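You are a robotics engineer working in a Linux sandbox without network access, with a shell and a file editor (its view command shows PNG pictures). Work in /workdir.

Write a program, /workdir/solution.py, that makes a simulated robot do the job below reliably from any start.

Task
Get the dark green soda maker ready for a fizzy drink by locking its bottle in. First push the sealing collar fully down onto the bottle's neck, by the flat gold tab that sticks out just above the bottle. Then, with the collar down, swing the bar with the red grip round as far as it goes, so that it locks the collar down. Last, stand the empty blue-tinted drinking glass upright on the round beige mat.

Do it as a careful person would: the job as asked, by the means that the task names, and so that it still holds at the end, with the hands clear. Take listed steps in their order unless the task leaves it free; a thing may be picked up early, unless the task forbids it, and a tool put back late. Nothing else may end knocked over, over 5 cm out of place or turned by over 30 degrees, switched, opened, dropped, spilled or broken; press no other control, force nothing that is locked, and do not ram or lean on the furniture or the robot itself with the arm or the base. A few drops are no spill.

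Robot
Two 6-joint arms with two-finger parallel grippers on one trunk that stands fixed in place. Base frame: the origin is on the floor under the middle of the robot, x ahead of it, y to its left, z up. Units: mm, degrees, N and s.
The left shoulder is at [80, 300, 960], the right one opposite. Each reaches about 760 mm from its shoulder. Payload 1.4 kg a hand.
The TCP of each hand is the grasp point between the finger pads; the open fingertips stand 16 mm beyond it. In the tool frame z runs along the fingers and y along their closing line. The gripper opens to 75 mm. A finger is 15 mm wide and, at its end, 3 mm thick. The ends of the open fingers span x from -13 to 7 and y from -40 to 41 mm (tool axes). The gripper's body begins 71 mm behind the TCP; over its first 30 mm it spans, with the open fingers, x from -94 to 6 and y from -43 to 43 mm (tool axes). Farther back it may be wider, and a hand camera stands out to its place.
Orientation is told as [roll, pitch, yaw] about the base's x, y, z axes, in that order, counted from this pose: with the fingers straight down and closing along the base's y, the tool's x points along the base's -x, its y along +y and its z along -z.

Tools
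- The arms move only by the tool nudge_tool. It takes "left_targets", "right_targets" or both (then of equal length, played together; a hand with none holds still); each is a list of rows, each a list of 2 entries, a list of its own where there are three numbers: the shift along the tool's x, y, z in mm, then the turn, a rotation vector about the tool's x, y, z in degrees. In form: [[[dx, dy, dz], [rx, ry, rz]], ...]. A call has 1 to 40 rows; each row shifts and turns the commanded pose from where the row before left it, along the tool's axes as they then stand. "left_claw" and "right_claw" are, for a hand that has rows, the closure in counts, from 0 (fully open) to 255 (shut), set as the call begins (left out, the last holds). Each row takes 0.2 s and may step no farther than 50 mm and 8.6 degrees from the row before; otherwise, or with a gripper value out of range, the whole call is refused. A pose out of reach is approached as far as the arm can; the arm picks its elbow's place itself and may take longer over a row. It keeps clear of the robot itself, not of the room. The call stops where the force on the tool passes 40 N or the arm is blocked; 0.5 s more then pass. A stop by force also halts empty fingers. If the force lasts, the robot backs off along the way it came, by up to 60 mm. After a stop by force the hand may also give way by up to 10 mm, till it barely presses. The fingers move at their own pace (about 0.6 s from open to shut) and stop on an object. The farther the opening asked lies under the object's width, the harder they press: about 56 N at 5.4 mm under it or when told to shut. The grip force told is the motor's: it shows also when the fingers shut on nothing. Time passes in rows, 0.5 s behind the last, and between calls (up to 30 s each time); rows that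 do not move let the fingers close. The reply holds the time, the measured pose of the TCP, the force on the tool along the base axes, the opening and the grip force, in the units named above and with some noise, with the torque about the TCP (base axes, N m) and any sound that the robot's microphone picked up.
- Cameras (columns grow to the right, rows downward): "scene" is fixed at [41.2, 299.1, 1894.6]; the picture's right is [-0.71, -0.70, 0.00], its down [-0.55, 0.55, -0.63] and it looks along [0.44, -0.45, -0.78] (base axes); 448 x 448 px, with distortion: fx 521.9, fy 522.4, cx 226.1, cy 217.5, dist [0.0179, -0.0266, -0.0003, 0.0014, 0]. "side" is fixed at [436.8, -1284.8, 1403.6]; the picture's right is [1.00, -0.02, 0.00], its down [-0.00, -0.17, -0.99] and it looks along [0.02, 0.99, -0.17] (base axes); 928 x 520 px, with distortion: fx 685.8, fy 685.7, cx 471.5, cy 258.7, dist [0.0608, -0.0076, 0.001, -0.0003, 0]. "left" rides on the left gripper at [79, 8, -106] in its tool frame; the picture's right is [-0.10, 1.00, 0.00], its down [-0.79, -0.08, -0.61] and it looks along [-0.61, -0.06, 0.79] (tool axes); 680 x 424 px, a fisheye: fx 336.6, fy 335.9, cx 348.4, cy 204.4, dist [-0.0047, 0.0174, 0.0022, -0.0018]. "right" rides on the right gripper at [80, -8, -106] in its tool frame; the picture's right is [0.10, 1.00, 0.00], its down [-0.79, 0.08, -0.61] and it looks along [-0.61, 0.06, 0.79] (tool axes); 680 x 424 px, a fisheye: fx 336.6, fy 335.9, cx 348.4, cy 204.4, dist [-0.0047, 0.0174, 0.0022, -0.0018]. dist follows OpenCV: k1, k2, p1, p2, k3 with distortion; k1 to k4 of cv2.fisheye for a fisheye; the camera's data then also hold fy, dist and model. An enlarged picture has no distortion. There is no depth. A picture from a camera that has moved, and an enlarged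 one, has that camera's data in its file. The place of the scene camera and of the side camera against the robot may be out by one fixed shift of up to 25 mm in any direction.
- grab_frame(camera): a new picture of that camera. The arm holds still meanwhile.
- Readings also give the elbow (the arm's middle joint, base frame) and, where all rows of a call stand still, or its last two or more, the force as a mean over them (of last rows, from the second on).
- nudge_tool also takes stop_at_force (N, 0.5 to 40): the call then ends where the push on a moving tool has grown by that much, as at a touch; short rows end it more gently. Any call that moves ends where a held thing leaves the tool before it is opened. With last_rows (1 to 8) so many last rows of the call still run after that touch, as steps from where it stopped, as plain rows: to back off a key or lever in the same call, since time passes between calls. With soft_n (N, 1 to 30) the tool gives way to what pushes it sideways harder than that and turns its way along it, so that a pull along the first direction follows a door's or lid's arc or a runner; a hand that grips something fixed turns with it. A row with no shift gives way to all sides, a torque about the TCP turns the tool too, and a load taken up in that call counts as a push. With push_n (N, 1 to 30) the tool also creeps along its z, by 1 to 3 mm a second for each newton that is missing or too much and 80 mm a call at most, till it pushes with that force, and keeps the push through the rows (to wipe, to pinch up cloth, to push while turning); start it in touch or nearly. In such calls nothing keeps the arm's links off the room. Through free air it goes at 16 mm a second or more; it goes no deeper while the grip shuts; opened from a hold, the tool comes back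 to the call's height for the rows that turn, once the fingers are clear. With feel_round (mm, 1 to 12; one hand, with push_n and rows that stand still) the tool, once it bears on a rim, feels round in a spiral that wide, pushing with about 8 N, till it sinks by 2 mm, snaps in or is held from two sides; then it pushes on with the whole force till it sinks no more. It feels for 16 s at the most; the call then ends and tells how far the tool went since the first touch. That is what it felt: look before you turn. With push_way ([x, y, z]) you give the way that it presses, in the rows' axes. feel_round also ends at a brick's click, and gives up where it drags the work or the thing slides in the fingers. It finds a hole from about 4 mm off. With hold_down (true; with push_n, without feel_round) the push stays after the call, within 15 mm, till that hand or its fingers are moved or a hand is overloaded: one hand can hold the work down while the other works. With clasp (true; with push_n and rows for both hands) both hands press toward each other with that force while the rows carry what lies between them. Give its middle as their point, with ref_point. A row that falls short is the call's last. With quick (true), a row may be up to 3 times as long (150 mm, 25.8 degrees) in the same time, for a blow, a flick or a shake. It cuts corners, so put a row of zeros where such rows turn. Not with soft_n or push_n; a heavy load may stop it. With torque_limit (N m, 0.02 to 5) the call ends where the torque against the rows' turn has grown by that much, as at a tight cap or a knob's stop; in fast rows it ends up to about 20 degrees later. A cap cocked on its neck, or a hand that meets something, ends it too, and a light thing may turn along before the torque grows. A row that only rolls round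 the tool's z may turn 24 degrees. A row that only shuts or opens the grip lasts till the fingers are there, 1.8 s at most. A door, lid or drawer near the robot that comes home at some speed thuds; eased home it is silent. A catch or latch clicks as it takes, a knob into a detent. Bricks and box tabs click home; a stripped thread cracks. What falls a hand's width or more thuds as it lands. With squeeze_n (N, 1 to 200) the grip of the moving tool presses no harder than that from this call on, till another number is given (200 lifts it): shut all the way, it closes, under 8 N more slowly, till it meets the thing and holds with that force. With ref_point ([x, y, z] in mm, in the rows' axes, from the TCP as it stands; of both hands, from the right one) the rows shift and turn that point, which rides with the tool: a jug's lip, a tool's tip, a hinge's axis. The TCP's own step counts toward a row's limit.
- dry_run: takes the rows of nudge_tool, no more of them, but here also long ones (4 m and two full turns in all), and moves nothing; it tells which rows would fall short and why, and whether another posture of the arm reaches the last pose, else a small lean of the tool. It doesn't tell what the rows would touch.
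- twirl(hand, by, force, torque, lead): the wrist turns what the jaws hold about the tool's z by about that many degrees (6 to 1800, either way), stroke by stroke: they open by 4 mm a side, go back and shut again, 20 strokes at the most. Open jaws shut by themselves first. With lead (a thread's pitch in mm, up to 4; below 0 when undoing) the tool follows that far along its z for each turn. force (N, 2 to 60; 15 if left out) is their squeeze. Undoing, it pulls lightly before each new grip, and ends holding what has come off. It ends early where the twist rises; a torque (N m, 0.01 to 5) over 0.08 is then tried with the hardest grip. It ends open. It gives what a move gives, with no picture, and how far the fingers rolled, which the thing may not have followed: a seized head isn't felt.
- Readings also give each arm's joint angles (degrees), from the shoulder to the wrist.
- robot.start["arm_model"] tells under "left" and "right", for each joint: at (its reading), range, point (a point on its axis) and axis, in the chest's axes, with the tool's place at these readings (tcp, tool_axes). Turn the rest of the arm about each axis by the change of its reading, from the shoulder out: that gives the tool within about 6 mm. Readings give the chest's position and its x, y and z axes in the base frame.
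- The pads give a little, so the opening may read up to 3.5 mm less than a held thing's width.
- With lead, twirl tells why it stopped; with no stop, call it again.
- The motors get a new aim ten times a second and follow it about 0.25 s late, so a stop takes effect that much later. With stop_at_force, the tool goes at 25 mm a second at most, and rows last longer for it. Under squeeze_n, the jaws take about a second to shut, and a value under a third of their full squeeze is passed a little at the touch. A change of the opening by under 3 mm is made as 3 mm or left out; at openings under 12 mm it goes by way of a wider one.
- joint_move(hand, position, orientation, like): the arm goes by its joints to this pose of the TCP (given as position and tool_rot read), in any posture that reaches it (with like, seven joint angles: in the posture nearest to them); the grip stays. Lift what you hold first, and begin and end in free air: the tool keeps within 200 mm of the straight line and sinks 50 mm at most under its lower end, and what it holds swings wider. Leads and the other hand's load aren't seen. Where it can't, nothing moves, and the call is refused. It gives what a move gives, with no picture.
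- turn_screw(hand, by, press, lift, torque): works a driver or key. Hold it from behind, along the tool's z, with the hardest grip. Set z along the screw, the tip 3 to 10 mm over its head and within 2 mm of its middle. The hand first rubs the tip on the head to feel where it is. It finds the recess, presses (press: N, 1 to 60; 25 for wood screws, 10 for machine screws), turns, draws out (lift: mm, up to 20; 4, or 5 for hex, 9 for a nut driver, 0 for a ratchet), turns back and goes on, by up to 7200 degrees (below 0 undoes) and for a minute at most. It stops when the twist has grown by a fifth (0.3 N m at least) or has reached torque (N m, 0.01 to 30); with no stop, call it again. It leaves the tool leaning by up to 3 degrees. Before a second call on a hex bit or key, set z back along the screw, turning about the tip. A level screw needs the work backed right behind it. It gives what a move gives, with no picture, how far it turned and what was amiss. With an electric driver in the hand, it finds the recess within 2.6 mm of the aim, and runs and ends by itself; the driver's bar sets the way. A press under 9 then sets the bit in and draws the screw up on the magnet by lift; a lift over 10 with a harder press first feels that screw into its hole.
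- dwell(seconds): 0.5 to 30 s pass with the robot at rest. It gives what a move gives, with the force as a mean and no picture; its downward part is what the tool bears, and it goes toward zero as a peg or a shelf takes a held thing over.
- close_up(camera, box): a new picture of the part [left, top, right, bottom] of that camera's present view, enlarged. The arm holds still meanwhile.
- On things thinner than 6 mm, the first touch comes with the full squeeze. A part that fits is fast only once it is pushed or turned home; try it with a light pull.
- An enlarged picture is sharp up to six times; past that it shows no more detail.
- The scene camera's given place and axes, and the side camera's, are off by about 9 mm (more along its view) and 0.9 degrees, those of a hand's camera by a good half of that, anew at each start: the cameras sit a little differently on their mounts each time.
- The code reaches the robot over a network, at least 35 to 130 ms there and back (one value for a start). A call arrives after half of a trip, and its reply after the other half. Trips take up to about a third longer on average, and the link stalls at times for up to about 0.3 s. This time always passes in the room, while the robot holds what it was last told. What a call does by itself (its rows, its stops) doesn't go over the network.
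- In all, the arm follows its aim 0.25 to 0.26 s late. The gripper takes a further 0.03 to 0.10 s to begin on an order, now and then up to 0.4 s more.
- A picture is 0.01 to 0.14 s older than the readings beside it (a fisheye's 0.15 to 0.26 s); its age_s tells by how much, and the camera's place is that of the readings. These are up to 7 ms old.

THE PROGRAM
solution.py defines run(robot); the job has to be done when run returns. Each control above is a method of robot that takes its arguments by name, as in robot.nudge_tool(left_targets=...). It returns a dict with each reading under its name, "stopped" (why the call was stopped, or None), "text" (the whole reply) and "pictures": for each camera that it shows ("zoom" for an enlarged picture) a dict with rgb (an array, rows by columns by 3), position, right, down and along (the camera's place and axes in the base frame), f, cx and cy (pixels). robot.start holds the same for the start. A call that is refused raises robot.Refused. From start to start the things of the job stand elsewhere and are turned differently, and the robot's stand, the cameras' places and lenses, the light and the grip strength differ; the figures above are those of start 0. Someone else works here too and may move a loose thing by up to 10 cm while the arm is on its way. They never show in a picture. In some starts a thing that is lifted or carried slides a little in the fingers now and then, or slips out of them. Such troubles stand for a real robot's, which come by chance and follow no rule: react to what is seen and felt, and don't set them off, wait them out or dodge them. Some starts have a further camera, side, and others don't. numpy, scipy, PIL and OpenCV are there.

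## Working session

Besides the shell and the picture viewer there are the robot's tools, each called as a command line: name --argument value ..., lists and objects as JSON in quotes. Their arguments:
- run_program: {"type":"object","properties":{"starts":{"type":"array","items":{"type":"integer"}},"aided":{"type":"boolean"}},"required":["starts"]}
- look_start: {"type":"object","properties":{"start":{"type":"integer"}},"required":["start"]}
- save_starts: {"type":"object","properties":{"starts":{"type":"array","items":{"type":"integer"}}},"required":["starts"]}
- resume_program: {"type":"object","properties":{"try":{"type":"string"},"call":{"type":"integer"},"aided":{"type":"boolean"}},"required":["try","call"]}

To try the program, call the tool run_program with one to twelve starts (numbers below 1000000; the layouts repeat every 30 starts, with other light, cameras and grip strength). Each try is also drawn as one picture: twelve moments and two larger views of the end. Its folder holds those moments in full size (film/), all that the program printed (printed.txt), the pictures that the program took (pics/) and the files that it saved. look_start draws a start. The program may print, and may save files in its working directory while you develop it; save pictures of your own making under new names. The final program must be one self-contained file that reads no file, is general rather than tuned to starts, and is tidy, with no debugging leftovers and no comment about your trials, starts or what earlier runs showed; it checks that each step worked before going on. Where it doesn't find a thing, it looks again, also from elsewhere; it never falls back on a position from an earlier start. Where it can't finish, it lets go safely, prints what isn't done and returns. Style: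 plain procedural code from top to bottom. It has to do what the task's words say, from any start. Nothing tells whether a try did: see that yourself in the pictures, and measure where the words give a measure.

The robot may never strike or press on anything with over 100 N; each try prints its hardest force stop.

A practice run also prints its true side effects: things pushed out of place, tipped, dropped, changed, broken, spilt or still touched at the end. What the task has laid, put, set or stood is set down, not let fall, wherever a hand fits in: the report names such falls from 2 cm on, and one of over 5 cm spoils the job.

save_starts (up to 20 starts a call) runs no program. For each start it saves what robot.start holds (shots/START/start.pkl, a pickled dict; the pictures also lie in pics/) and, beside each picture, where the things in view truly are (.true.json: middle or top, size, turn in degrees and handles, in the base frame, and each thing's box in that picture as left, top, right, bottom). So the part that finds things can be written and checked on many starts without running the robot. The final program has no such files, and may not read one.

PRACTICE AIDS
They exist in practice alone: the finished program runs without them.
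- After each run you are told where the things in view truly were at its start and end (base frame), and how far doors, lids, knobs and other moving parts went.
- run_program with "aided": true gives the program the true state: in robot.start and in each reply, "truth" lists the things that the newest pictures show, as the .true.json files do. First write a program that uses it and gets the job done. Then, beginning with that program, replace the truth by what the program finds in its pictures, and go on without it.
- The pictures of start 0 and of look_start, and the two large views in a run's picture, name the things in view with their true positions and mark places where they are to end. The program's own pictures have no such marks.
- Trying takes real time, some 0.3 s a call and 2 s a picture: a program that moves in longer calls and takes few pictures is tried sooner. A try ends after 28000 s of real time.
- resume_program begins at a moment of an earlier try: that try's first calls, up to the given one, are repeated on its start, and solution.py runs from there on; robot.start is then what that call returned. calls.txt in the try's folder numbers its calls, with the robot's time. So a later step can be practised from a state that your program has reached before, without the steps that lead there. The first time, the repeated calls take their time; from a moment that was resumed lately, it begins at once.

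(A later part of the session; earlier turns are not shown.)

```bash
cd /workdir; cat $(ls -d runs/* | tail -1)/log.txt
```

```text
FIT 0 calibrate_mount outli [-2.2  1.8  6.4 -0.   0.   0. ] q 0.87 1 76/100 -1 97/100
FIT 1 calibrate_mount outli [-5.1 -2.1 13.2  0.1  0.1 -0. ] q 0.90 1 100/100 -1 80/100
 mv 3.9  l [ 285.2  340.2 1139.5] dq [ 0.   0.   0.  -0.4 -0.3  0.3] F [ 0 -1  0] w 75.0  col 0.3 bar 0.0 
 mv 9.0  r [ 286.8 -341.2 1139.2] dq [ 0.6 -0.3  0.1 -0.1 -0.6  0.7] F [ 1 -2  0] w 75.0  col 0.3 bar 0.0 
FIT 2 find_maker/search_view maker [598.4 -25.  934.3   0.    0.   -0.   -0.1   0.    0. ] q 0.88 head 78/100 tab 100/100 grip 100/100 button 70/100 foot 100/100
FIT 3 find_maker/search_view maker [621.   45.9 935.9  -0.    0.    0.   -0.7  -0.   -0. ] q 0.83 head 82/100 tab 54/100 grip 100/100 button 100/100 foot 92/100
 mv 13.1 push_collar_down/view_maker/travel r [ 439.5  -81.9 1217.6] dq [ 0.1  0.2  0.3 -1.  -0.1 -0.1] F [-1 -1 -1] w 75.0  col 0.3 bar 0.0 
FIT 4 iew_maker/sight_maker/sight/locate maker [638.3  -3.3 924.4   0.2  -2.   -0.7  -0.1  -0.3  -0.2] q 0.92 head 89/95 tab 93/100 grip 100/100 button 63/100 foot 0/0
FIT 4 collar_down/view_maker/sight_maker maker [638.6  -3.1 923.8   0.1  -1.8  -0.7  -0.1  -0.4  -0.3] q 0.93 head 92/96 tab 93/100 grip 100/100 button 63/100 foot 0/0
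 mv 15.0 push_collar_down/view_maker/travel r [ 526.1  -31.2 1212.8] dq [-0.2  0.4  0.2 -1.1  0.2 -0.3] F [-2 -2 -2] w 75.0  col 0.3 bar 0.0 
FIT 5 iew_maker/sight_maker/sight/locate maker [637.6  -4.4 924.4   0.4  -1.8  -0.5  -0.2  -0.8   0.5] q 0.73 head 68/91 tab 64/100 grip 100/100 button 0/100 foot 0/0
FIT 5 collar_down/view_maker/sight_maker maker [637.4  -4.4 924.4   0.5  -1.9  -0.4  -0.2  -0.9   0.6] q 0.71 head 66/91 tab 62/100 grip 100/100 button 0/100 foot 0/0
 mv 17.7 push_collar_down/press_tab/grip r [ 526.2  -30.5 1213.1] dq [-0.2  0.2  0.5 -1.2  0.1 -0.2] F [-3 -2 -4] w 0.0  col 0.3 bar 0.0 
 mv 19.3 push_collar_down/press_tab/slide r [ 562.4  -10.8 1211.3] dq [-0.1  0.5 -0.1 -0.2  0.1 -0.1] F [-4 -2 -4] w 0.0  col 0.3 bar 0.0 
 mv 20.2 collar_down/press_tab/slide/settle r [ 564.9  -11.2 1210.9] dq [-0.1  0.8  0.1 -0.   0.1 -0.3] F [-2 -1  0] w 0.0  col 0.3 bar 0.0 
 mv 21.6 push_collar_down/press_tab/slide r [ 567.7   -8.6 1193.6] dq [-0.  -0.5  0.8  0.5  0.  -0.1] F [5 2 5] w 0.0  col 0.4 bar 0.0 
 mv 23.1 push_collar_down/press_tab r [ 569.1   -7.7 1190.7] dq [-0.1  1.7  2.8  8.5  0.1  0. ] F [4 3 9] w 0.0  col 0.5 bar 0.0 
 mv 24.4 push_collar_down/press_tab r [ 568.7   -8.  1188.8] dq [-0.1  3.   3.5 12.1  0.1  0.1] F [ 5  4 11] w 0.0  col 0.5 bar 0.0 
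 mv 25.6 push_collar_down/press_tab r [ 566.6   -9.4 1179.9] dq [-0.1  4.4  3.5 15.1  0.1  0.2] F [ 2  2 11] w 0.0  col 8.0 bar 0.0 ['heard: click']
 mv 26.7 push_collar_down/press_tab r [ 565.4  -10.1 1179. ] dq [-0.1  5.8  4.2 18.6  0.   0.3] F [ 0  0 12] w 0.0  col 8.0 bar 0.0 
 mv 28.6 push_collar_down/press_tab r [ 566.    -9.  1186.3] dq [-0.   0.1 -0.8  1.  -0.2 -0.1] F [ 0 -1 -2] w 0.0  col 8.0 bar 0.0 
 mv 30.2 push_collar_down/press_tab/slide r [ 563.   -10.5 1216.5] dq [-0.1  1.1 -1.5  1.2 -0.1 -0.1] F [-7 -4 -7] w 0.0  col 8.0 bar 0.0 
 mv 31.8 push_collar_down/view_maker/travel r [ 530.   -29.5 1208.4] dq [-0.  -0.7  0.4 -0.4 -0.3 -0.1] F [4 2 4] w 0.0  col 8.0 bar 0.0 
 mv 34.4 push_collar_down/view_maker/grip r [ 530.2  -29.6 1208.2] dq [-0.  -0.7  0.4 -0.3 -0.2 -0.1] F [0 0 0] w 74.9  col 8.0 bar 0.0 
FIT 6 iew_maker/sight_maker/sight/locate maker [636.7  -3.  924.3   0.5  -1.9  -0.6  -0.2  -2.5   0.5] q 0.55 head 68/88 tab 3/100 grip 100/100 button 0/100 foot 0/0
FIT 6 iew_maker/sight_maker/sight/locate maker [636.2  -3.  924.1   0.5  -1.9  -0.5  -0.2   6.7   0.5] q 0.73 head 66/90 tab 64/100 grip 100/100 button 0/100 foot 0/0
FIT 6 collar_down/view_maker/sight_maker maker [636.4  -2.8 924.4   0.5  -1.9  -0.4  -0.2   7.    0.4] q 0.72 head 66/90 tab 61/100 grip 100/100 button 0/100 foot 0/0
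 mv 39.9 lock_bar/swing_grip/travel r [ 549.4 -107.3 1214.3] dq [-0.4  0.7 -0.6 -0.4  0.6 -0.2] F [-6 -2 -5] w 74.9  col 8.0 bar 0.0 
FIT 7 wing_grip/sight_maker/sight/locate maker [637.5  -3.  923.8   0.4  -2.1  -0.1   0.1   6.4   0.4] q 0.92 head 82/93 tab 100/100 grip 100/100 button 0/100 foot 0/0
FIT 7 lock_bar/swing_grip/sight_maker maker [637.5  -3.3 923.7   0.4  -2.2  -0.1   0.1   6.4   0.5] q 0.92 head 82/93 tab 100/100 grip 100/100 button 0/100 foot 0/0
 mv 41.6 lock_bar/swing_grip/grip r [ 549.7 -107.7 1215.1] dq [-0.3  0.7 -0.4 -0.4  0.2 -0.1] F [-5  0 -4] w 35.7  col 8.0 bar 0.0 
 mv 42.7 lock_bar/swing_grip/slide r [ 566.4 -101.4 1208.7] dq [-0.2  0.5 -0.4 -0.6  0.2 -0.1] F [-4 -2 -3] w 35.7  col 8.0 bar 0.0 
 mv 43.7 lock_bar/swing_grip/slide/settle r [ 570.2 -102.6 1212.7] dq [-0.2  0.8 -0.5 -0.2  0.3 -0.3] F [-2  0 -1] w 35.7  col 8.0 bar 0.0 
 mv 44.6 lock_bar/swing_grip/slide/settle r [ 571.1 -102.2 1210.4] dq [ 0.   0.6 -0.3 -0.1 -0.2 -0.3] F [-5 -1 -4] w 35.7  col 8.0 bar 0.0 
 mv 46.2 lock_bar/swing_grip/slide r [ 592.8  -92.9 1204.5] dq [ 0.2  0.9 -1.1  0.5 -0.2  0. ] F [-5 -2 -4] w 35.7  col 8.0 bar 0.0 
 mv 47.1 lock_bar/swing_grip/slide/settle r [ 594.4  -90.8 1203.7] dq [ 0.2  0.9 -0.8  0.3 -0.3  0.1] F [-5 -2 -4] w 35.7  col 8.0 bar 0.0 
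 mv 50.3 lock_bar/swing_grip/grip r [ 594.9  -88.5 1204. ] dq [ 0.1  0.5 -0.2 -0.  -0.5 -0.1] F [3 0 4] w 13.9  col 8.0 bar 0.0 
 mv 51.6 lock_bar/swing_grip r [ 593.9  -86.  1203.8] dq [ 1.5 -0.8  0.8  0.6  1.9  0.3] F [ 7 -1  4] w 13.9  col 8.0 bar 0.1 
 mv 53.0 lock_bar/swing_grip r [ 592.8  -84.1 1204.1] dq [ 3.  -0.8  0.6  1.2  4.6  1. ] F [ 2 -8 -1] w 13.9  col 8.0 bar 0.2 
 mv 54.1 lock_bar/swing_grip r [ 575.7  -59.3 1204.1] dq [ 2.1 -0.5  1.4 -1.1  5.7  1.4] F [-1 -5 -1] w 13.9  col 8.0 bar 0.3 
 mv 55.5 lock_bar/swing_grip r [ 559.8  -26.9 1204.4] dq [ 1.8  0.9 -0.  -1.9  3.7  1.6] F [ 3 -3  3] w 13.9  col 8.0 bar 0.3 
 mv 56.6 lock_bar/swing_grip r [ 552.7    0.1 1203.9] dq [ 1.1  1.9 -1.3 -2.6  2.7  1.4] F [-10 -10  -6] w 13.9  col 8.0 bar 0.3 
 mv 57.6 lock_bar/swing_grip r [ 552.7    0.1 1204. ] dq [ 1.1  1.9 -1.2 -2.6  2.5  1.5] F [-7 -8 -4] w 13.7  col 8.0 bar 0.3 
 mv 58.7 lock_bar/swing_grip r [ 551.1    6.5 1204.4] dq [ 1.8  1.9 -1.  -3.   4.5  1.9] F [-5 -8 -2] w 13.9  col 8.0 bar 0.3 
 mv 59.9 lock_bar/swing_grip r [ 547.3   24.4 1204.7] dq [ 1.8  1.3 -0.8 -2.2  4.7  2.4] F [ 2 -2  3] w 13.9  col 8.0 bar 0.3 
 mv 60.8 lock_bar/swing_grip r [ 547.4   24.5 1204.5] dq [ 1.8  1.3 -0.8 -2.2  4.8  2.4] F [ 0 -5  0] w 13.9  col 8.0 bar 0.3 
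 mv 62.4 lock_bar/swing_grip r [ 552.6   16.3 1204. ] dq [-2.6 -0.3 -0.1  1.2 -5.9 -0.4] F [-2  6  1] w 13.9  col 8.0 bar 0.0 
 mv 63.7 lock_bar/swing_grip/grip r [ 558.3    7.  1203.8] dq [-2.1 -0.3  0.1  1.  -4.1 -0.5] F [-1  4  1] w 36.1  col 8.0 bar -0.0 
 mv 66.0 lock_bar/swing_grip/slide r [ 522.3   -9.6 1218. ] dq [ 0.2 -0.5 -0.   0.9 -0.5  0.2] F [3 3 3] w 35.7  col 8.0 bar 0.0 
 mv 67.2 lock_bar/view_maker/travel r [ 531.5  -29.2 1209.7] dq [-0.1 -0.6  0.3  0.3  0.5 -0.2] F [-1  1  0] w 35.7  col 8.0 bar 0.0 
 mv 68.6 lock_bar/view_maker/grip r [ 531.2  -28.8 1209.7] dq [-0.  -0.6  0.2  0.3 -0.  -0.2] F [0 0 0] w 74.9  col 8.0 bar 0.0 
FIT 8 iew_maker/sight_maker/sight/locate maker [633.    7.1 920.4   0.5  -3.   -1.8   0.5   7.    0. ] q 0.14 head 29/100 tab 3/100 grip 0/100 button 0/100 foot 0/0
FIT 8 iew_maker/sight_maker/sight/locate maker [619.4  55.2 922.1  -0.2  -1.6   0.    0.    8.1   0.4] q 0.37 head 30/95 tab 71/100 grip 0/100 button 0/100 foot 0/0
FIT 8 iew_maker/sight_maker/sight/locate maker [623.9  61.2 922.1  -0.1  -1.7   0.1   0.    7.6   0.4] q 0.36 head 27/95 tab 75/100 grip 0/100 button 25/100 foot 0/0
 mv 70.4 lock_bar/view_maker/travel r [ 485.1  -56.2 1200.6] dq [ 0.1 -0.8 -0.2  0.5 -0.2  0.1] F [ 0  1 -4] w 74.9  col 8.0 bar 0.0 
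FIT 9 iew_maker/sight_maker/sight/locate maker [635.4   1.8 920.5   0.8  -3.   -2.4  -0.5   6.4   0.3] q 0.12 head 24/91 tab 0/100 grip 0/95 button 0/100 foot 0/0
FIT 9 iew_maker/sight_maker/sight/locate maker [630.   70.6 924.9   0.3  -0.9  -0.1  -0.1   8.3   0.3] q 0.44 head 36/95 tab 78/100 grip 0/100 button 70/100 foot 0/0
FIT 9 iew_maker/sight_maker/sight/locate maker [605.5  74.3 923.7   0.   -0.9   0.3  -0.    7.6  20.3] q 0.51 head 19/86 tab 71/100 grip 100/100 button 20/100 foot 0/0
 mv 72.5 lock_bar/view_maker/travel r [ 443.4 -100.8 1180.5] dq [-0.1 -0.6  0.7 -0.8 -0.1 -0. ] F [3 3 4] w 74.9  col 8.0 bar 0.0 
FIT 10 iew_maker/sight_maker/sight/locate maker [637.3  -1.3 921.2   1.   -2.9  -2.9  -0.9   6.3   0.6] q 0.15 head 35/100 tab 0/100 grip 0/100 button 0/100 foot 0/0
FIT 10 iew_maker/sight_maker/sight/locate maker [626.2  46.9 922.8   0.2  -1.6  -0.4  -0.    8.9   0.5] q 0.35 head 37/100 tab 58/100 grip 0/100 button 40/100 foot 0/0
FIT 10 iew_maker/sight_maker/sight/locate maker [605.1  80.2 922.6   0.2  -0.9   0.    0.    9.2  17.1] q 0.57 head 18/77 tab 78/100 grip 100/100 button 30/100 foot 0/0
FIT 10 lock_bar/view_maker/sight_maker maker [604.6  81.1 921.8   0.3  -0.5   0.2  -0.    9.3  16.7] q 0.57 head 20/77 tab 78/100 grip 100/100 button 20/100 foot 0/0
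 mv 74.8 lock_bar/swing_grip/travel r [ 509.2   -9.5 1212.1] dq [ 0.1  0.3  0.2 -1.   0.2 -0.3] F [-5 -3 -5] w 74.9  col 8.0 bar 0.0 
FIT 11 wing_grip/sight_maker/sight/locate maker [604.   83.2 923.8   0.3   0.    0.5   0.    9.4  16.9] q 0.50 head 12/100 tab 71/100 grip 100/100 button 40/100 foot 0/0
FIT 11 wing_grip/sight_maker/sight/locate maker [615.5  63.6 924.7   0.1  -0.7   0.9  -0.2  10.5  30.8] q 0.51 head 20/100 tab 77/100 grip 83/100 button 0/100 foot 0/0
 mv 76.5 lock_bar/swing_grip/grip r [ 509.5   -9.3 1212. ] dq [ 0.2  0.2  0.3 -1.  -0.2 -0.1] F [-4 -3 -3] w 35.7  col 8.0 bar 0.0 
 mv 77.7 lock_bar/swing_grip/slide r [ 523.5    0.2 1207.2] dq [ 0.2  0.1  0.3 -1.  -0.2 -0.1] F [-2 -3 -4] w 35.7  col 8.0 bar 0.0 
 mv 78.6 lock_bar/swing_grip/slide/settle r [ 524.6    2.  1210.1] dq [ 0.2  0.2  0.5 -1.  -0.1 -0.2] F [ 1 -1  1] w 35.7  col 8.0 bar 0.0 
 mv 80.2 lock_bar/swing_grip/slide r [ 546.3   15.4 1202.2] dq [ 0.1  0.5 -0.5  0.1 -0.  -0.1] F [-5 -3 -4] w 35.7  col 8.0 bar 0.0 
 mv 83.5 lock_bar/swing_grip/grip r [ 546.2   16.4 1203.3] dq [ 0.1  0.2  0.4 -0.5 -0.3 -0.2] F [-5 -2  0] w 13.9  col 8.0 bar 0.0 
 mv 84.9 lock_bar/swing_grip r [ 544.    20.1 1203.1] dq [ 1.4  1.1 -0.9 -0.5  2.4  0.2] F [-5 -8  0] w 13.9  col 8.0 bar 0.0 
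 mv 86.0 lock_bar/swing_grip r [ 540.6   29.7 1203.5] dq [ 2.1  1.  -0.4 -1.2  4.5  0.6] F [-1 -6  0] w 13.9  col 8.0 bar 0.1 
 mv 87.0 lock_bar/swing_grip r [ 539.    42.5 1203.6] dq [ 2.   0.6  0.2 -1.5  3.8  0.6] F [-2 -8  0] w 13.7  col 8.0 bar 0.1 
 mv 87.9 lock_bar/swing_grip r [ 538.4   53.8 1203.6] dq [ 1.9  0.8  0.1 -1.8  3.8  0.5] F [-4 -8 -1] w 13.7  col 8.0 bar 0.2 
 mv 88.8 lock_bar/swing_grip r [ 538.2   55.4 1203.7] dq [ 2.1  1.2 -0.1 -2.6  3.6  0.5] F [-1 -6  0] w 13.7  col 8.0 bar 0.2 
 mv 90.0 lock_bar/swing_grip r [ 537.    65.3 1203.9] dq [ 2.4  0.8  0.3 -2.5  5.6  1. ] F [ 3 -4  2] w 13.9  col 8.0 bar 0.2 
 mv 91.0 lock_bar/swing_grip r [ 537.    65.3 1203.9] dq [ 2.4  0.8  0.3 -2.5  5.6  1. ] F [ 2 -4  2] w 13.9  col 8.0 bar 0.3 
 mv 92.1 lock_bar/swing_grip r [ 533.8   76.4 1204. ] dq [ 2.8  0.3  1.4 -3.3  6.4  1.5] F [-1 -8  1] w 13.9  col 8.0 bar 0.3 
 mv 93.1 lock_bar/swing_grip r [ 533.8   76.4 1204. ] dq [ 2.8  0.3  1.4 -3.3  6.4  1.5] F [ 0 -8  0] w 13.9  col 8.0 bar 0.3 
 mv 94.4 lock_bar/swing_grip r [ 520.8   99.1 1204.1] dq [ 2.   0.5  0.4 -2.2  6.5  2.2] F [-4 -9 -1] w 13.9  col 8.0 bar 0.3 
 mv 95.4 lock_bar/swing_grip r [ 520.8   99.1 1204.1] dq [ 2.   0.5  0.4 -2.2  6.5  2.2] F [-1 -6  0] w 13.9  col 8.0 bar 0.3 
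 mv 96.5 lock_bar/swing_grip r [ 519.5  102.5 1204.3] dq [ 2.9  0.8  0.2 -2.7  7.8  2.7] F [ -3 -10   1] w 13.9  col 8.0 bar 0.3 
 mv 97.7 lock_bar/swing_grip r [ 499.5  125.9 1204.7] dq [ 2.2  0.9  0.2 -3.3  6.   3.2] F [-3 -8  0] w 14.1  col 8.0 bar 0.4 
 mv 98.7 lock_bar/swing_grip r [ 499.5  125.9 1204.7] dq [ 2.2  0.9  0.2 -3.3  6.   3.2] F [-2 -8  0] w 14.1  col 8.0 bar 0.4 
 mv 99.8 lock_bar/swing_grip r [ 492.9  135.5 1204.8] dq [ 2.6  1.   0.1 -3.5  6.4  3.3] F [ -3 -10   0] w 14.1  col 8.0 bar 0.4 
 mv 101.8 lock_bar/swing_grip r [ 499.7  120.6 1203.7] dq [-4.2 -1.2  0.8  2.3 -9.3 -0.5] F [-5  8  0] w 14.1  col 8.0 bar 0.0 
 mv 103.2 lock_bar/swing_grip/grip r [ 510.2  104.1 1203.1] dq [-2.9 -0.7  0.5  1.4 -7.3 -0.9] F [-3  6  1] w 36.5  col 8.0 bar -0.0 
 mv 105.9 lock_bar/swing_grip/slide r [ 476.9   80.1 1213.4] dq [ 0.3 -0.3 -0.6  0.5 -0.3  0.2] F [-2 -2 -4] w 35.9  col 8.0 bar -0.0 
 mv 107.3 lock_bar/view_maker/travel r [ 501.7   49.4 1205.4] dq [-0.2 -0.4 -0.2  0.4  0.5 -0.5] F [-2  0 -1] w 35.9  col 8.0 bar -0.0 
 mv 108.8 lock_bar/view_maker/grip r [ 501.2   49.8 1205.5] dq [-0.2 -0.4 -0.3  0.3  0.4 -0.3] F [1 1 0] w 75.0  col 8.0 bar -0.0 
FIT 12 iew_maker/sight_maker/sight/locate maker [598.8  86.6 921.7  -0.1  -0.2   0.8   0.6   9.4  15.4] q 0.14 head 10/93 tab 25/100 grip 0/62 foot 0/0
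FIT 12 iew_maker/sight_maker/sight/locate maker [627.9  28.1 919.   -0.3  -1.   -1.3   0.1   9.4  17.5] q 0.23 head 44/85 tab 0/100 grip 0/100 button 0/57 foot 0/0
FIT 12 iew_maker/sight_maker/sight/locate maker [621.8 150.7 930.4  -2.4   1.7  -0.1   0.    9.3  17.3] q 0.30 head 45/96 tab 12/100 grip 0/100 button 70/100 foot 0/0
 mv 110.7 lock_bar/view_maker/travel r [ 460.    15.8 1198.9] dq [-0.1 -0.8  0.1  0.1  0.3  0. ] F [ 0  0 -2] w 75.0  col 8.0 bar -0.0 
FIT 13 iew_maker/sight_maker/sight/locate maker [609.1  85.8 921.1  -0.2   0.7  -0.2  -0.3   7.9  16.6] q 0.24 head 35/86 tab 6/100 grip 0/66 button 20/90 foot 0/0
FIT 13 iew_maker/sight_maker/sight/locate maker [604.4 128.2 924.4  -0.    0.6   0.2  -0.    9.7  16.8] q 0.48 head 54/86 tab 56/100 grip 0/100 button 60/100 foot 0/0
FIT 13 iew_maker/sight_maker/sight/locate maker [605.3 129.6 924.4   0.    0.8   0.3  -0.1   9.9  16.8] q 0.50 head 57/85 tab 56/100 grip 0/100 button 60/100 foot 0/0
 mv 112.9 lock_bar/view_maker/travel r [ 422.1  -34.7 1177.6] dq [-0.2 -0.5  0.4 -0.4 -0.1 -0. ] F [2 3 3] w 75.0  col 8.0 bar -0.0 
FIT 14 iew_maker/sight_maker/sight/locate maker [605.   81.5 920.1   0.2  -0.9  -0.1  -0.1   9.3  16.7] q 0.23 head 27/82 tab 19/100 grip 0/100 button 50/100 foot 0/0
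FIT 14 iew_maker/sight_maker/sight/locate maker [613.8 136.  921.6  -0.5   1.2   0.1  -0.1  14.8  16.5] q 0.47 head 55/100 tab 67/100 grip 0/100 button 50/100 foot 0/0
FIT 14 iew_maker/sight_maker/sight/locate maker [615.9 139.  921.9  -0.5   1.2   0.2  -0.1  15.3  16.6] q 0.46 head 53/100 tab 67/100 grip 0/100 button 50/100 foot 0/0
Traceback (most recent call last):
  File "solution.py", line 890, in run
    try: _run(robot)
         ~~~~^^^^^^^
  File "solution.py", line 852, in run
    lock_bar(job, hand, found)
    ~~~~~~~~^^^^^^^^^^^^^^^^^^
  File "solution.py", line 831, in lock_bar
    found = view_maker(job, hand, swing_grip(job, hand, found, most))
  File "solution.py", line 745, in view_maker
    raise RuntimeError("the soda maker could not be made out from close by")
RuntimeError: the soda maker could not be made out from close by
```

```bash
cd /workdir && ls -la . src dev && cat build.sh && wc -l src/*.py && cat src/a_head.py src/b_geom.py
```

```text
.:
total 92
drwxr-xr-x  9 agent agent  4096 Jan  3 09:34 .
drwxr-xr-x 22 root  root   4096 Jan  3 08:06 ..
drwxr-xr-x  2 agent agent  4096 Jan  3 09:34 __pycache__
-rwxr-xr-x  1 agent agent   179 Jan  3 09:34 build.sh
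drwxr-xr-x  2 agent agent  4096 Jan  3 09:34 dev
-rw-r--r--  1 agent agent   521 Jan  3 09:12 mont.py
drwxr-xr-x  2 agent agent  4096 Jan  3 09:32 pics
drwxr-xr-x 11 agent agent  4096 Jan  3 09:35 runs
drwxr-xr-x 32 agent agent  4096 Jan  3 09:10 shots
-rw-r--r--  1 agent agent 43125 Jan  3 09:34 solution.py
drwxr-xr-x  2 agent agent  4096 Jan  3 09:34 src
drwxr-xr-x  3 agent agent  4096 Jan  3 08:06 start0
-rw-r--r--  1 agent agent   988 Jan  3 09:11 summ.py

dev:
total 68
drwxr-xr-x 2 agent agent 4096 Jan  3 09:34 .
drwxr-xr-x 9 agent agent 4096 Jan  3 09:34 ..
-rw-r--r-- 1 agent agent 1373 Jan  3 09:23 cam.py
-rw-r--r-- 1 agent agent 4637 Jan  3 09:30 dims.py
-rw-r--r-- 1 agent agent 2133 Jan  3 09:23 e1.py
-rw-r--r-- 1 agent agent 2547 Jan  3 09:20 exp_lib.py
-rw-r--r-- 1 agent agent 2924 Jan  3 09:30 fing.py
-rw-r--r-- 1 agent agent 2753 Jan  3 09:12 kin.py
-rw-r--r-- 1 agent agent  857 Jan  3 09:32 lib.py
-rw-r--r-- 1 agent agent  988 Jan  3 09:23 summ.py
-rw-r--r-- 1 agent agent 1070 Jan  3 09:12 t1.py
-rw-r--r-- 1 agent agent  883 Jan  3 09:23 t2.py
-rw-r--r-- 1 agent agent 1215 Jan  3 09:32 t3.py
-rw-r--r-- 1 agent agent  845 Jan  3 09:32 t4.py
-rw-r--r-- 1 agent agent  365 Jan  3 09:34 t5.py
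-rw-r--r-- 1 agent agent  787 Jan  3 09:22 v1.py

src:
total 68
drwxr-xr-x 2 agent agent  4096 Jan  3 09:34 .
drwxr-xr-x 9 agent agent  4096 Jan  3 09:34 ..
-rw-r--r-- 1 agent agent  2907 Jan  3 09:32 a_head.py
-rw-r--r-- 1 agent agent  4258 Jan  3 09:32 b_geom.py
-rw-r--r-- 1 agent agent 14188 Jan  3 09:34 c_vision.py
-rw-r--r-- 1 agent agent  5848 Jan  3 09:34 d_move.py
-rw-r--r-- 1 agent agent  6134 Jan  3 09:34 e_look.py
-rw-r--r-- 1 agent agent  6705 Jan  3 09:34 f_maker.py
-rw-r--r-- 1 agent agent     0 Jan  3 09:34 g_glass.py
-rw-r--r-- 1 agent agent   752 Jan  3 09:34 h_run.py
-rw-r--r-- 1 agent agent  2333 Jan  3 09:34 z_debug.py
#!/bin/sh
cd /workdir
if [ "$1" = final ]; then cat src/[a-y]_*.py > solution.py; else cat src/[a-z]_*.py > solution.py; fi
python3 -m py_compile solution.py && wc -l solution.py
   52 src/a_head.py
  108 src/b_geom.py
  272 src/c_vision.py
  130 src/d_move.py
  133 src/e_look.py
  143 src/f_maker.py
    0 src/g_glass.py
   15 src/h_run.py
   40 src/z_debug.py
  893 total
"""Lock the bottle into the soda maker, then stand the drinking glass on the mat.

The fixed cameras tell roughly where things stand. The hand cameras, checked against their own
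fingertips, guide the last centimetres. Lengths are in mm, angles in degrees, forces in N.
"""
import cv2
import numpy as np
from scipy.spatial.transform import Rotation

X, Y, UP = np.eye(3)
ZERO = np.zeros(3)
WORKTOP = 935.0

# The arms. Joints: base, shoulder, elbow, wrist pitch, wrist yaw, wrist roll.
SIDE = {"left": 1.0, "right": -1.0}
UPPER_ARM, FOREARM, FOREARM_BEND, WRIST_LINK = 264.0, 252.2, 13.76, 74.0
WRIST_TO_TCP = np.array([44.0, 0.0, 166.3])
JOINT_LOW = np.array([-140.0, -88.0, 14.0, -88.0, -88.0, -118.0])
JOINT_HIGH = np.array([140.0, 118.0, 175.0, 88.0, 88.0, 118.0])
JOINT_STIFFNESS = np.array([80.0, 80.0, 80.0, 10.0, 10.0, 10.0])  # N m per radian
FINGERS_DOWN = np.diag([-1.0, 1.0, -1.0])
FINGERTIP = np.array([6.0, 0.0, 15.0])
# A finger's contour as its camera sees it (tool axes, y counted from the pad).
FINGER_CONTOUR = np.array([[-39.5, 0, -32], [-17.5, 0, 1], [-4.7, 0, 15.5], [6.3, 0, 15.5],
                           [6.3, 2.9, 15.5], [7.1, 7.1, -12.3], [7.1, 17.2, -36.3], [7.1, 26.4, -59.3]])
# Balls (x, y, z, radius) that fill a finger and the rest of the hand; the last is the camera.
FINGER_BALLS = np.array([[0, 1, 9, 7], [-4, 3, -8, 9], [-4, 7, -30, 12], [-24, 5, -28, 12],
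                         [-6, 13, -54, 15], [-42, 12, -54, 15], [-76, 12, -58, 15]], float)
HAND_BALLS = np.array([[-18, 24, -84, 25], [-18, -24, -84, 25], [-70, 24, -84, 25], [-70, -24, -84, 25],
                       [-44, 0, -120, 34], [-44, 0, -166, 38], [-100, 0, -166, 40], [20, 0, -108, 10],
                       [50, 0, -108, 10], [81, 0, -108, 16]], float)

# The soda maker, from the foot of its bottle's axis, x to its back: lower corner, upper corner, rounding.
MAKER_PARTS = {"head": ([-40, -44.5, 263], [140, 44.5, 315], [18, 18, 18]),
               "tab": ([-84, -18, 250.3], [-15, 18, 257.7], [2.5, 2.5, 2.5]),
               "grip": ([-7, -7, 263], [7, 7, 287], [7, 7, 1]),
               "button": ([-10, -20, 315], [30, 20, 322], [2, 2, 2]),
               "foot": ([-60, -62, 0], [145, 62, 18], [6, 6, 6]),
               "column": ([70, -48, 18], [135, 48, 263], [3, 3, 3]),
               "bottle": ([-40, -40, 18], [40, 40, 175], [40, 40, 10]),
               "neck": ([-25, -25, 175], [25, 25, 260], [25, 25, 2])}
BAR_PIVOT = np.array([38.0, -22.0, 0.0])
BAR_LENGTH, BAR_REST, BAR_SWING, GRIP_HEIGHT = 100.0, 220.0, 40.0, 275.0
COLLAR_TRAVEL = 8.0
TAB_SPOT = np.array([-61.0, 0.0, 258.0])
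GLASS_RADIUS, GLASS_FOOT_RADIUS, GLASS_HEIGHT, GLASS_WEIGHT = 35.0, 30.5, 105.0, 2.3
MAT_RADIUS, MAT_HEIGHT = 75.0, 5.0

# What is estimated of a thing: its foot, the camera's own tilt, and the maker's three angles and slides.
FOOT, TILT, YAW, COLLAR, BAR = slice(0, 3), slice(3, 6), 6, 7, 8


# ---------------------------------------------------------------- geometry

def unit(v):
    v = np.asarray(v, float)
    return v / (np.linalg.norm(v, axis=-1, keepdims=True) + 1e-12)


def length(v):
    return np.linalg.norm(v, axis=-1)


def turn(axis, degrees=1.0):
    return Rotation.from_rotvec(np.asarray(axis, float) * np.radians(degrees)).as_matrix()


def turn_vector(matrix):
    return np.degrees(Rotation.from_matrix(matrix).as_rotvec())


def heading(degrees):
    a = np.radians(degrees)
    return np.stack([np.cos(a), np.sin(a), 0 * a], -1)


def bearing(v):
    return np.degrees(np.arctan2(v[1], v[0]))


def ramp(value, low, high):
    return np.clip((value - low) / (high - low), 0, 1)


def tool_axes(yaw, dip):
    """Fingers pointing along yaw and dip degrees below level, closing level, camera underneath."""
    return turn(UP, yaw) @ turn(Y, dip - 90) @ FINGERS_DOWN


def arm_base(hand):
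    return np.array([60.0, 300.0 * SIDE[hand], 960.0])


def forward(hand, q):
    """The TCP, the tool's axes and the places of shoulder, elbow, wrist and knuckle."""
    out = heading(q[0])
    leans = np.radians([90, q[1], q[1] + q[2] - FOREARM_BEND, q[1] + q[2] + q[3]])
    links = np.outer(np.sin(leans), out) + np.outer(np.cos(leans), UP)
    joints = arm_base(hand) + np.cumsum(links * [[20], [UPPER_ARM], [FOREARM], [WRIST_LINK]], 0)
    axes = tool_axes(q[0], q[1] + q[2] + q[3] - 90) @ turn(X, -q[4]) @ turn(UP, q[5])
    return joints[3] + axes @ WRIST_TO_TCP, axes, joints


def inverse(hand, tcp, axes):
    """Joint angles for a pose, elbow up. Beyond reach the elbow comes out straight."""
    knuckle = tcp - axes @ WRIST_TO_TCP - arm_base(hand)
    base = bearing(knuckle)
    out, fingers = heading(base), axes[:, 2]
    yaw = np.degrees(np.arcsin(np.clip(fingers @ heading(base + 90), -1, 1)))
    lean = np.arctan2(fingers @ out, fingers[2]) % (2 * np.pi)
    r = knuckle @ out - 20 - WRIST_LINK * np.sin(lean)
    h = knuckle[2] - WRIST_LINK * np.cos(lean)
    bend = np.arccos(np.clip((r * r + h * h - UPPER_ARM ** 2 - FOREARM ** 2) / (2 * UPPER_ARM * FOREARM), -1, 1))
    shoulder = np.degrees(np.arctan2(r, h) - np.arctan2(FOREARM * np.sin(bend), UPPER_ARM + FOREARM * np.cos(bend)))
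    elbow = np.degrees(bend) + FOREARM_BEND
    roll = bearing((tool_axes(base, np.degrees(lean) - 90) @ turn(X, -yaw)).T @ axes[:, 0])
    return np.array([base, shoulder, elbow, np.degrees(lean) - shoulder - elbow, yaw, roll])


def joint_margin(q):
    return min((q - JOINT_LOW).min(), (JOINT_HIGH - q).min())


def wind_up(hand, q, force):
    """How far the soft joints have to be commanded past q for the TCP to exert this force."""
    tcp = forward(hand, q)[0]
    levers = np.array([forward(hand, q + step)[0] - tcp for step in 0.01 * np.eye(6)]) / np.radians(0.01)
    return np.degrees(levers @ force / 1000 / JOINT_STIFFNESS)


def arm_balls(hand, q, width):
    """Centres and radii of balls that fill the hand and the arm."""
    tcp, axes, joints = forward(hand, q)
    finger = FINGER_BALLS + [0, width / 2, 0, 0]
    balls = np.vstack([finger, finger * [1, -1, 1, 1], HAND_BALLS])
    links = np.vstack([np.linspace(joints[0], joints[1], 7), np.linspace(joints[1], joints[2], 7)])
    return np.vstack([tcp + balls[:, :3] @ axes.T, links]), np.r_[balls[:, 3], np.full(14, 48.0)]


def maker_parts(state):
    """The maker's rounded boxes in its own frame, with collar and bar as the state has them."""
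    shifts = {"tab": -state[COLLAR] * UP, "grip": BAR_PIVOT + BAR_LENGTH * heading(BAR_REST - state[BAR])}
    return {name: (low + shifts.get(name, ZERO), high + shifts.get(name, ZERO), np.array(rounding, float))
            for name, (low, high, rounding) in MAKER_PARTS.items()}


def on_maker(state, points):
    return state[FOOT] + np.asarray(points, float) @ turn(UP, state[YAW]).T


def maker_distance(state, points):
    """How far points lie outside the soda maker."""
    local = (points - state[FOOT]) @ turn(UP, state[YAW])
    gaps = []
    for low, high, rounding in maker_parts(state).values():
        beyond = np.maximum(np.maximum(low + rounding - local, local - high + rounding), 1e-6)
        gaps.append(length(beyond) * (1 - 1 / length(beyond / rounding)))
    return np.min(gaps, 0)
```

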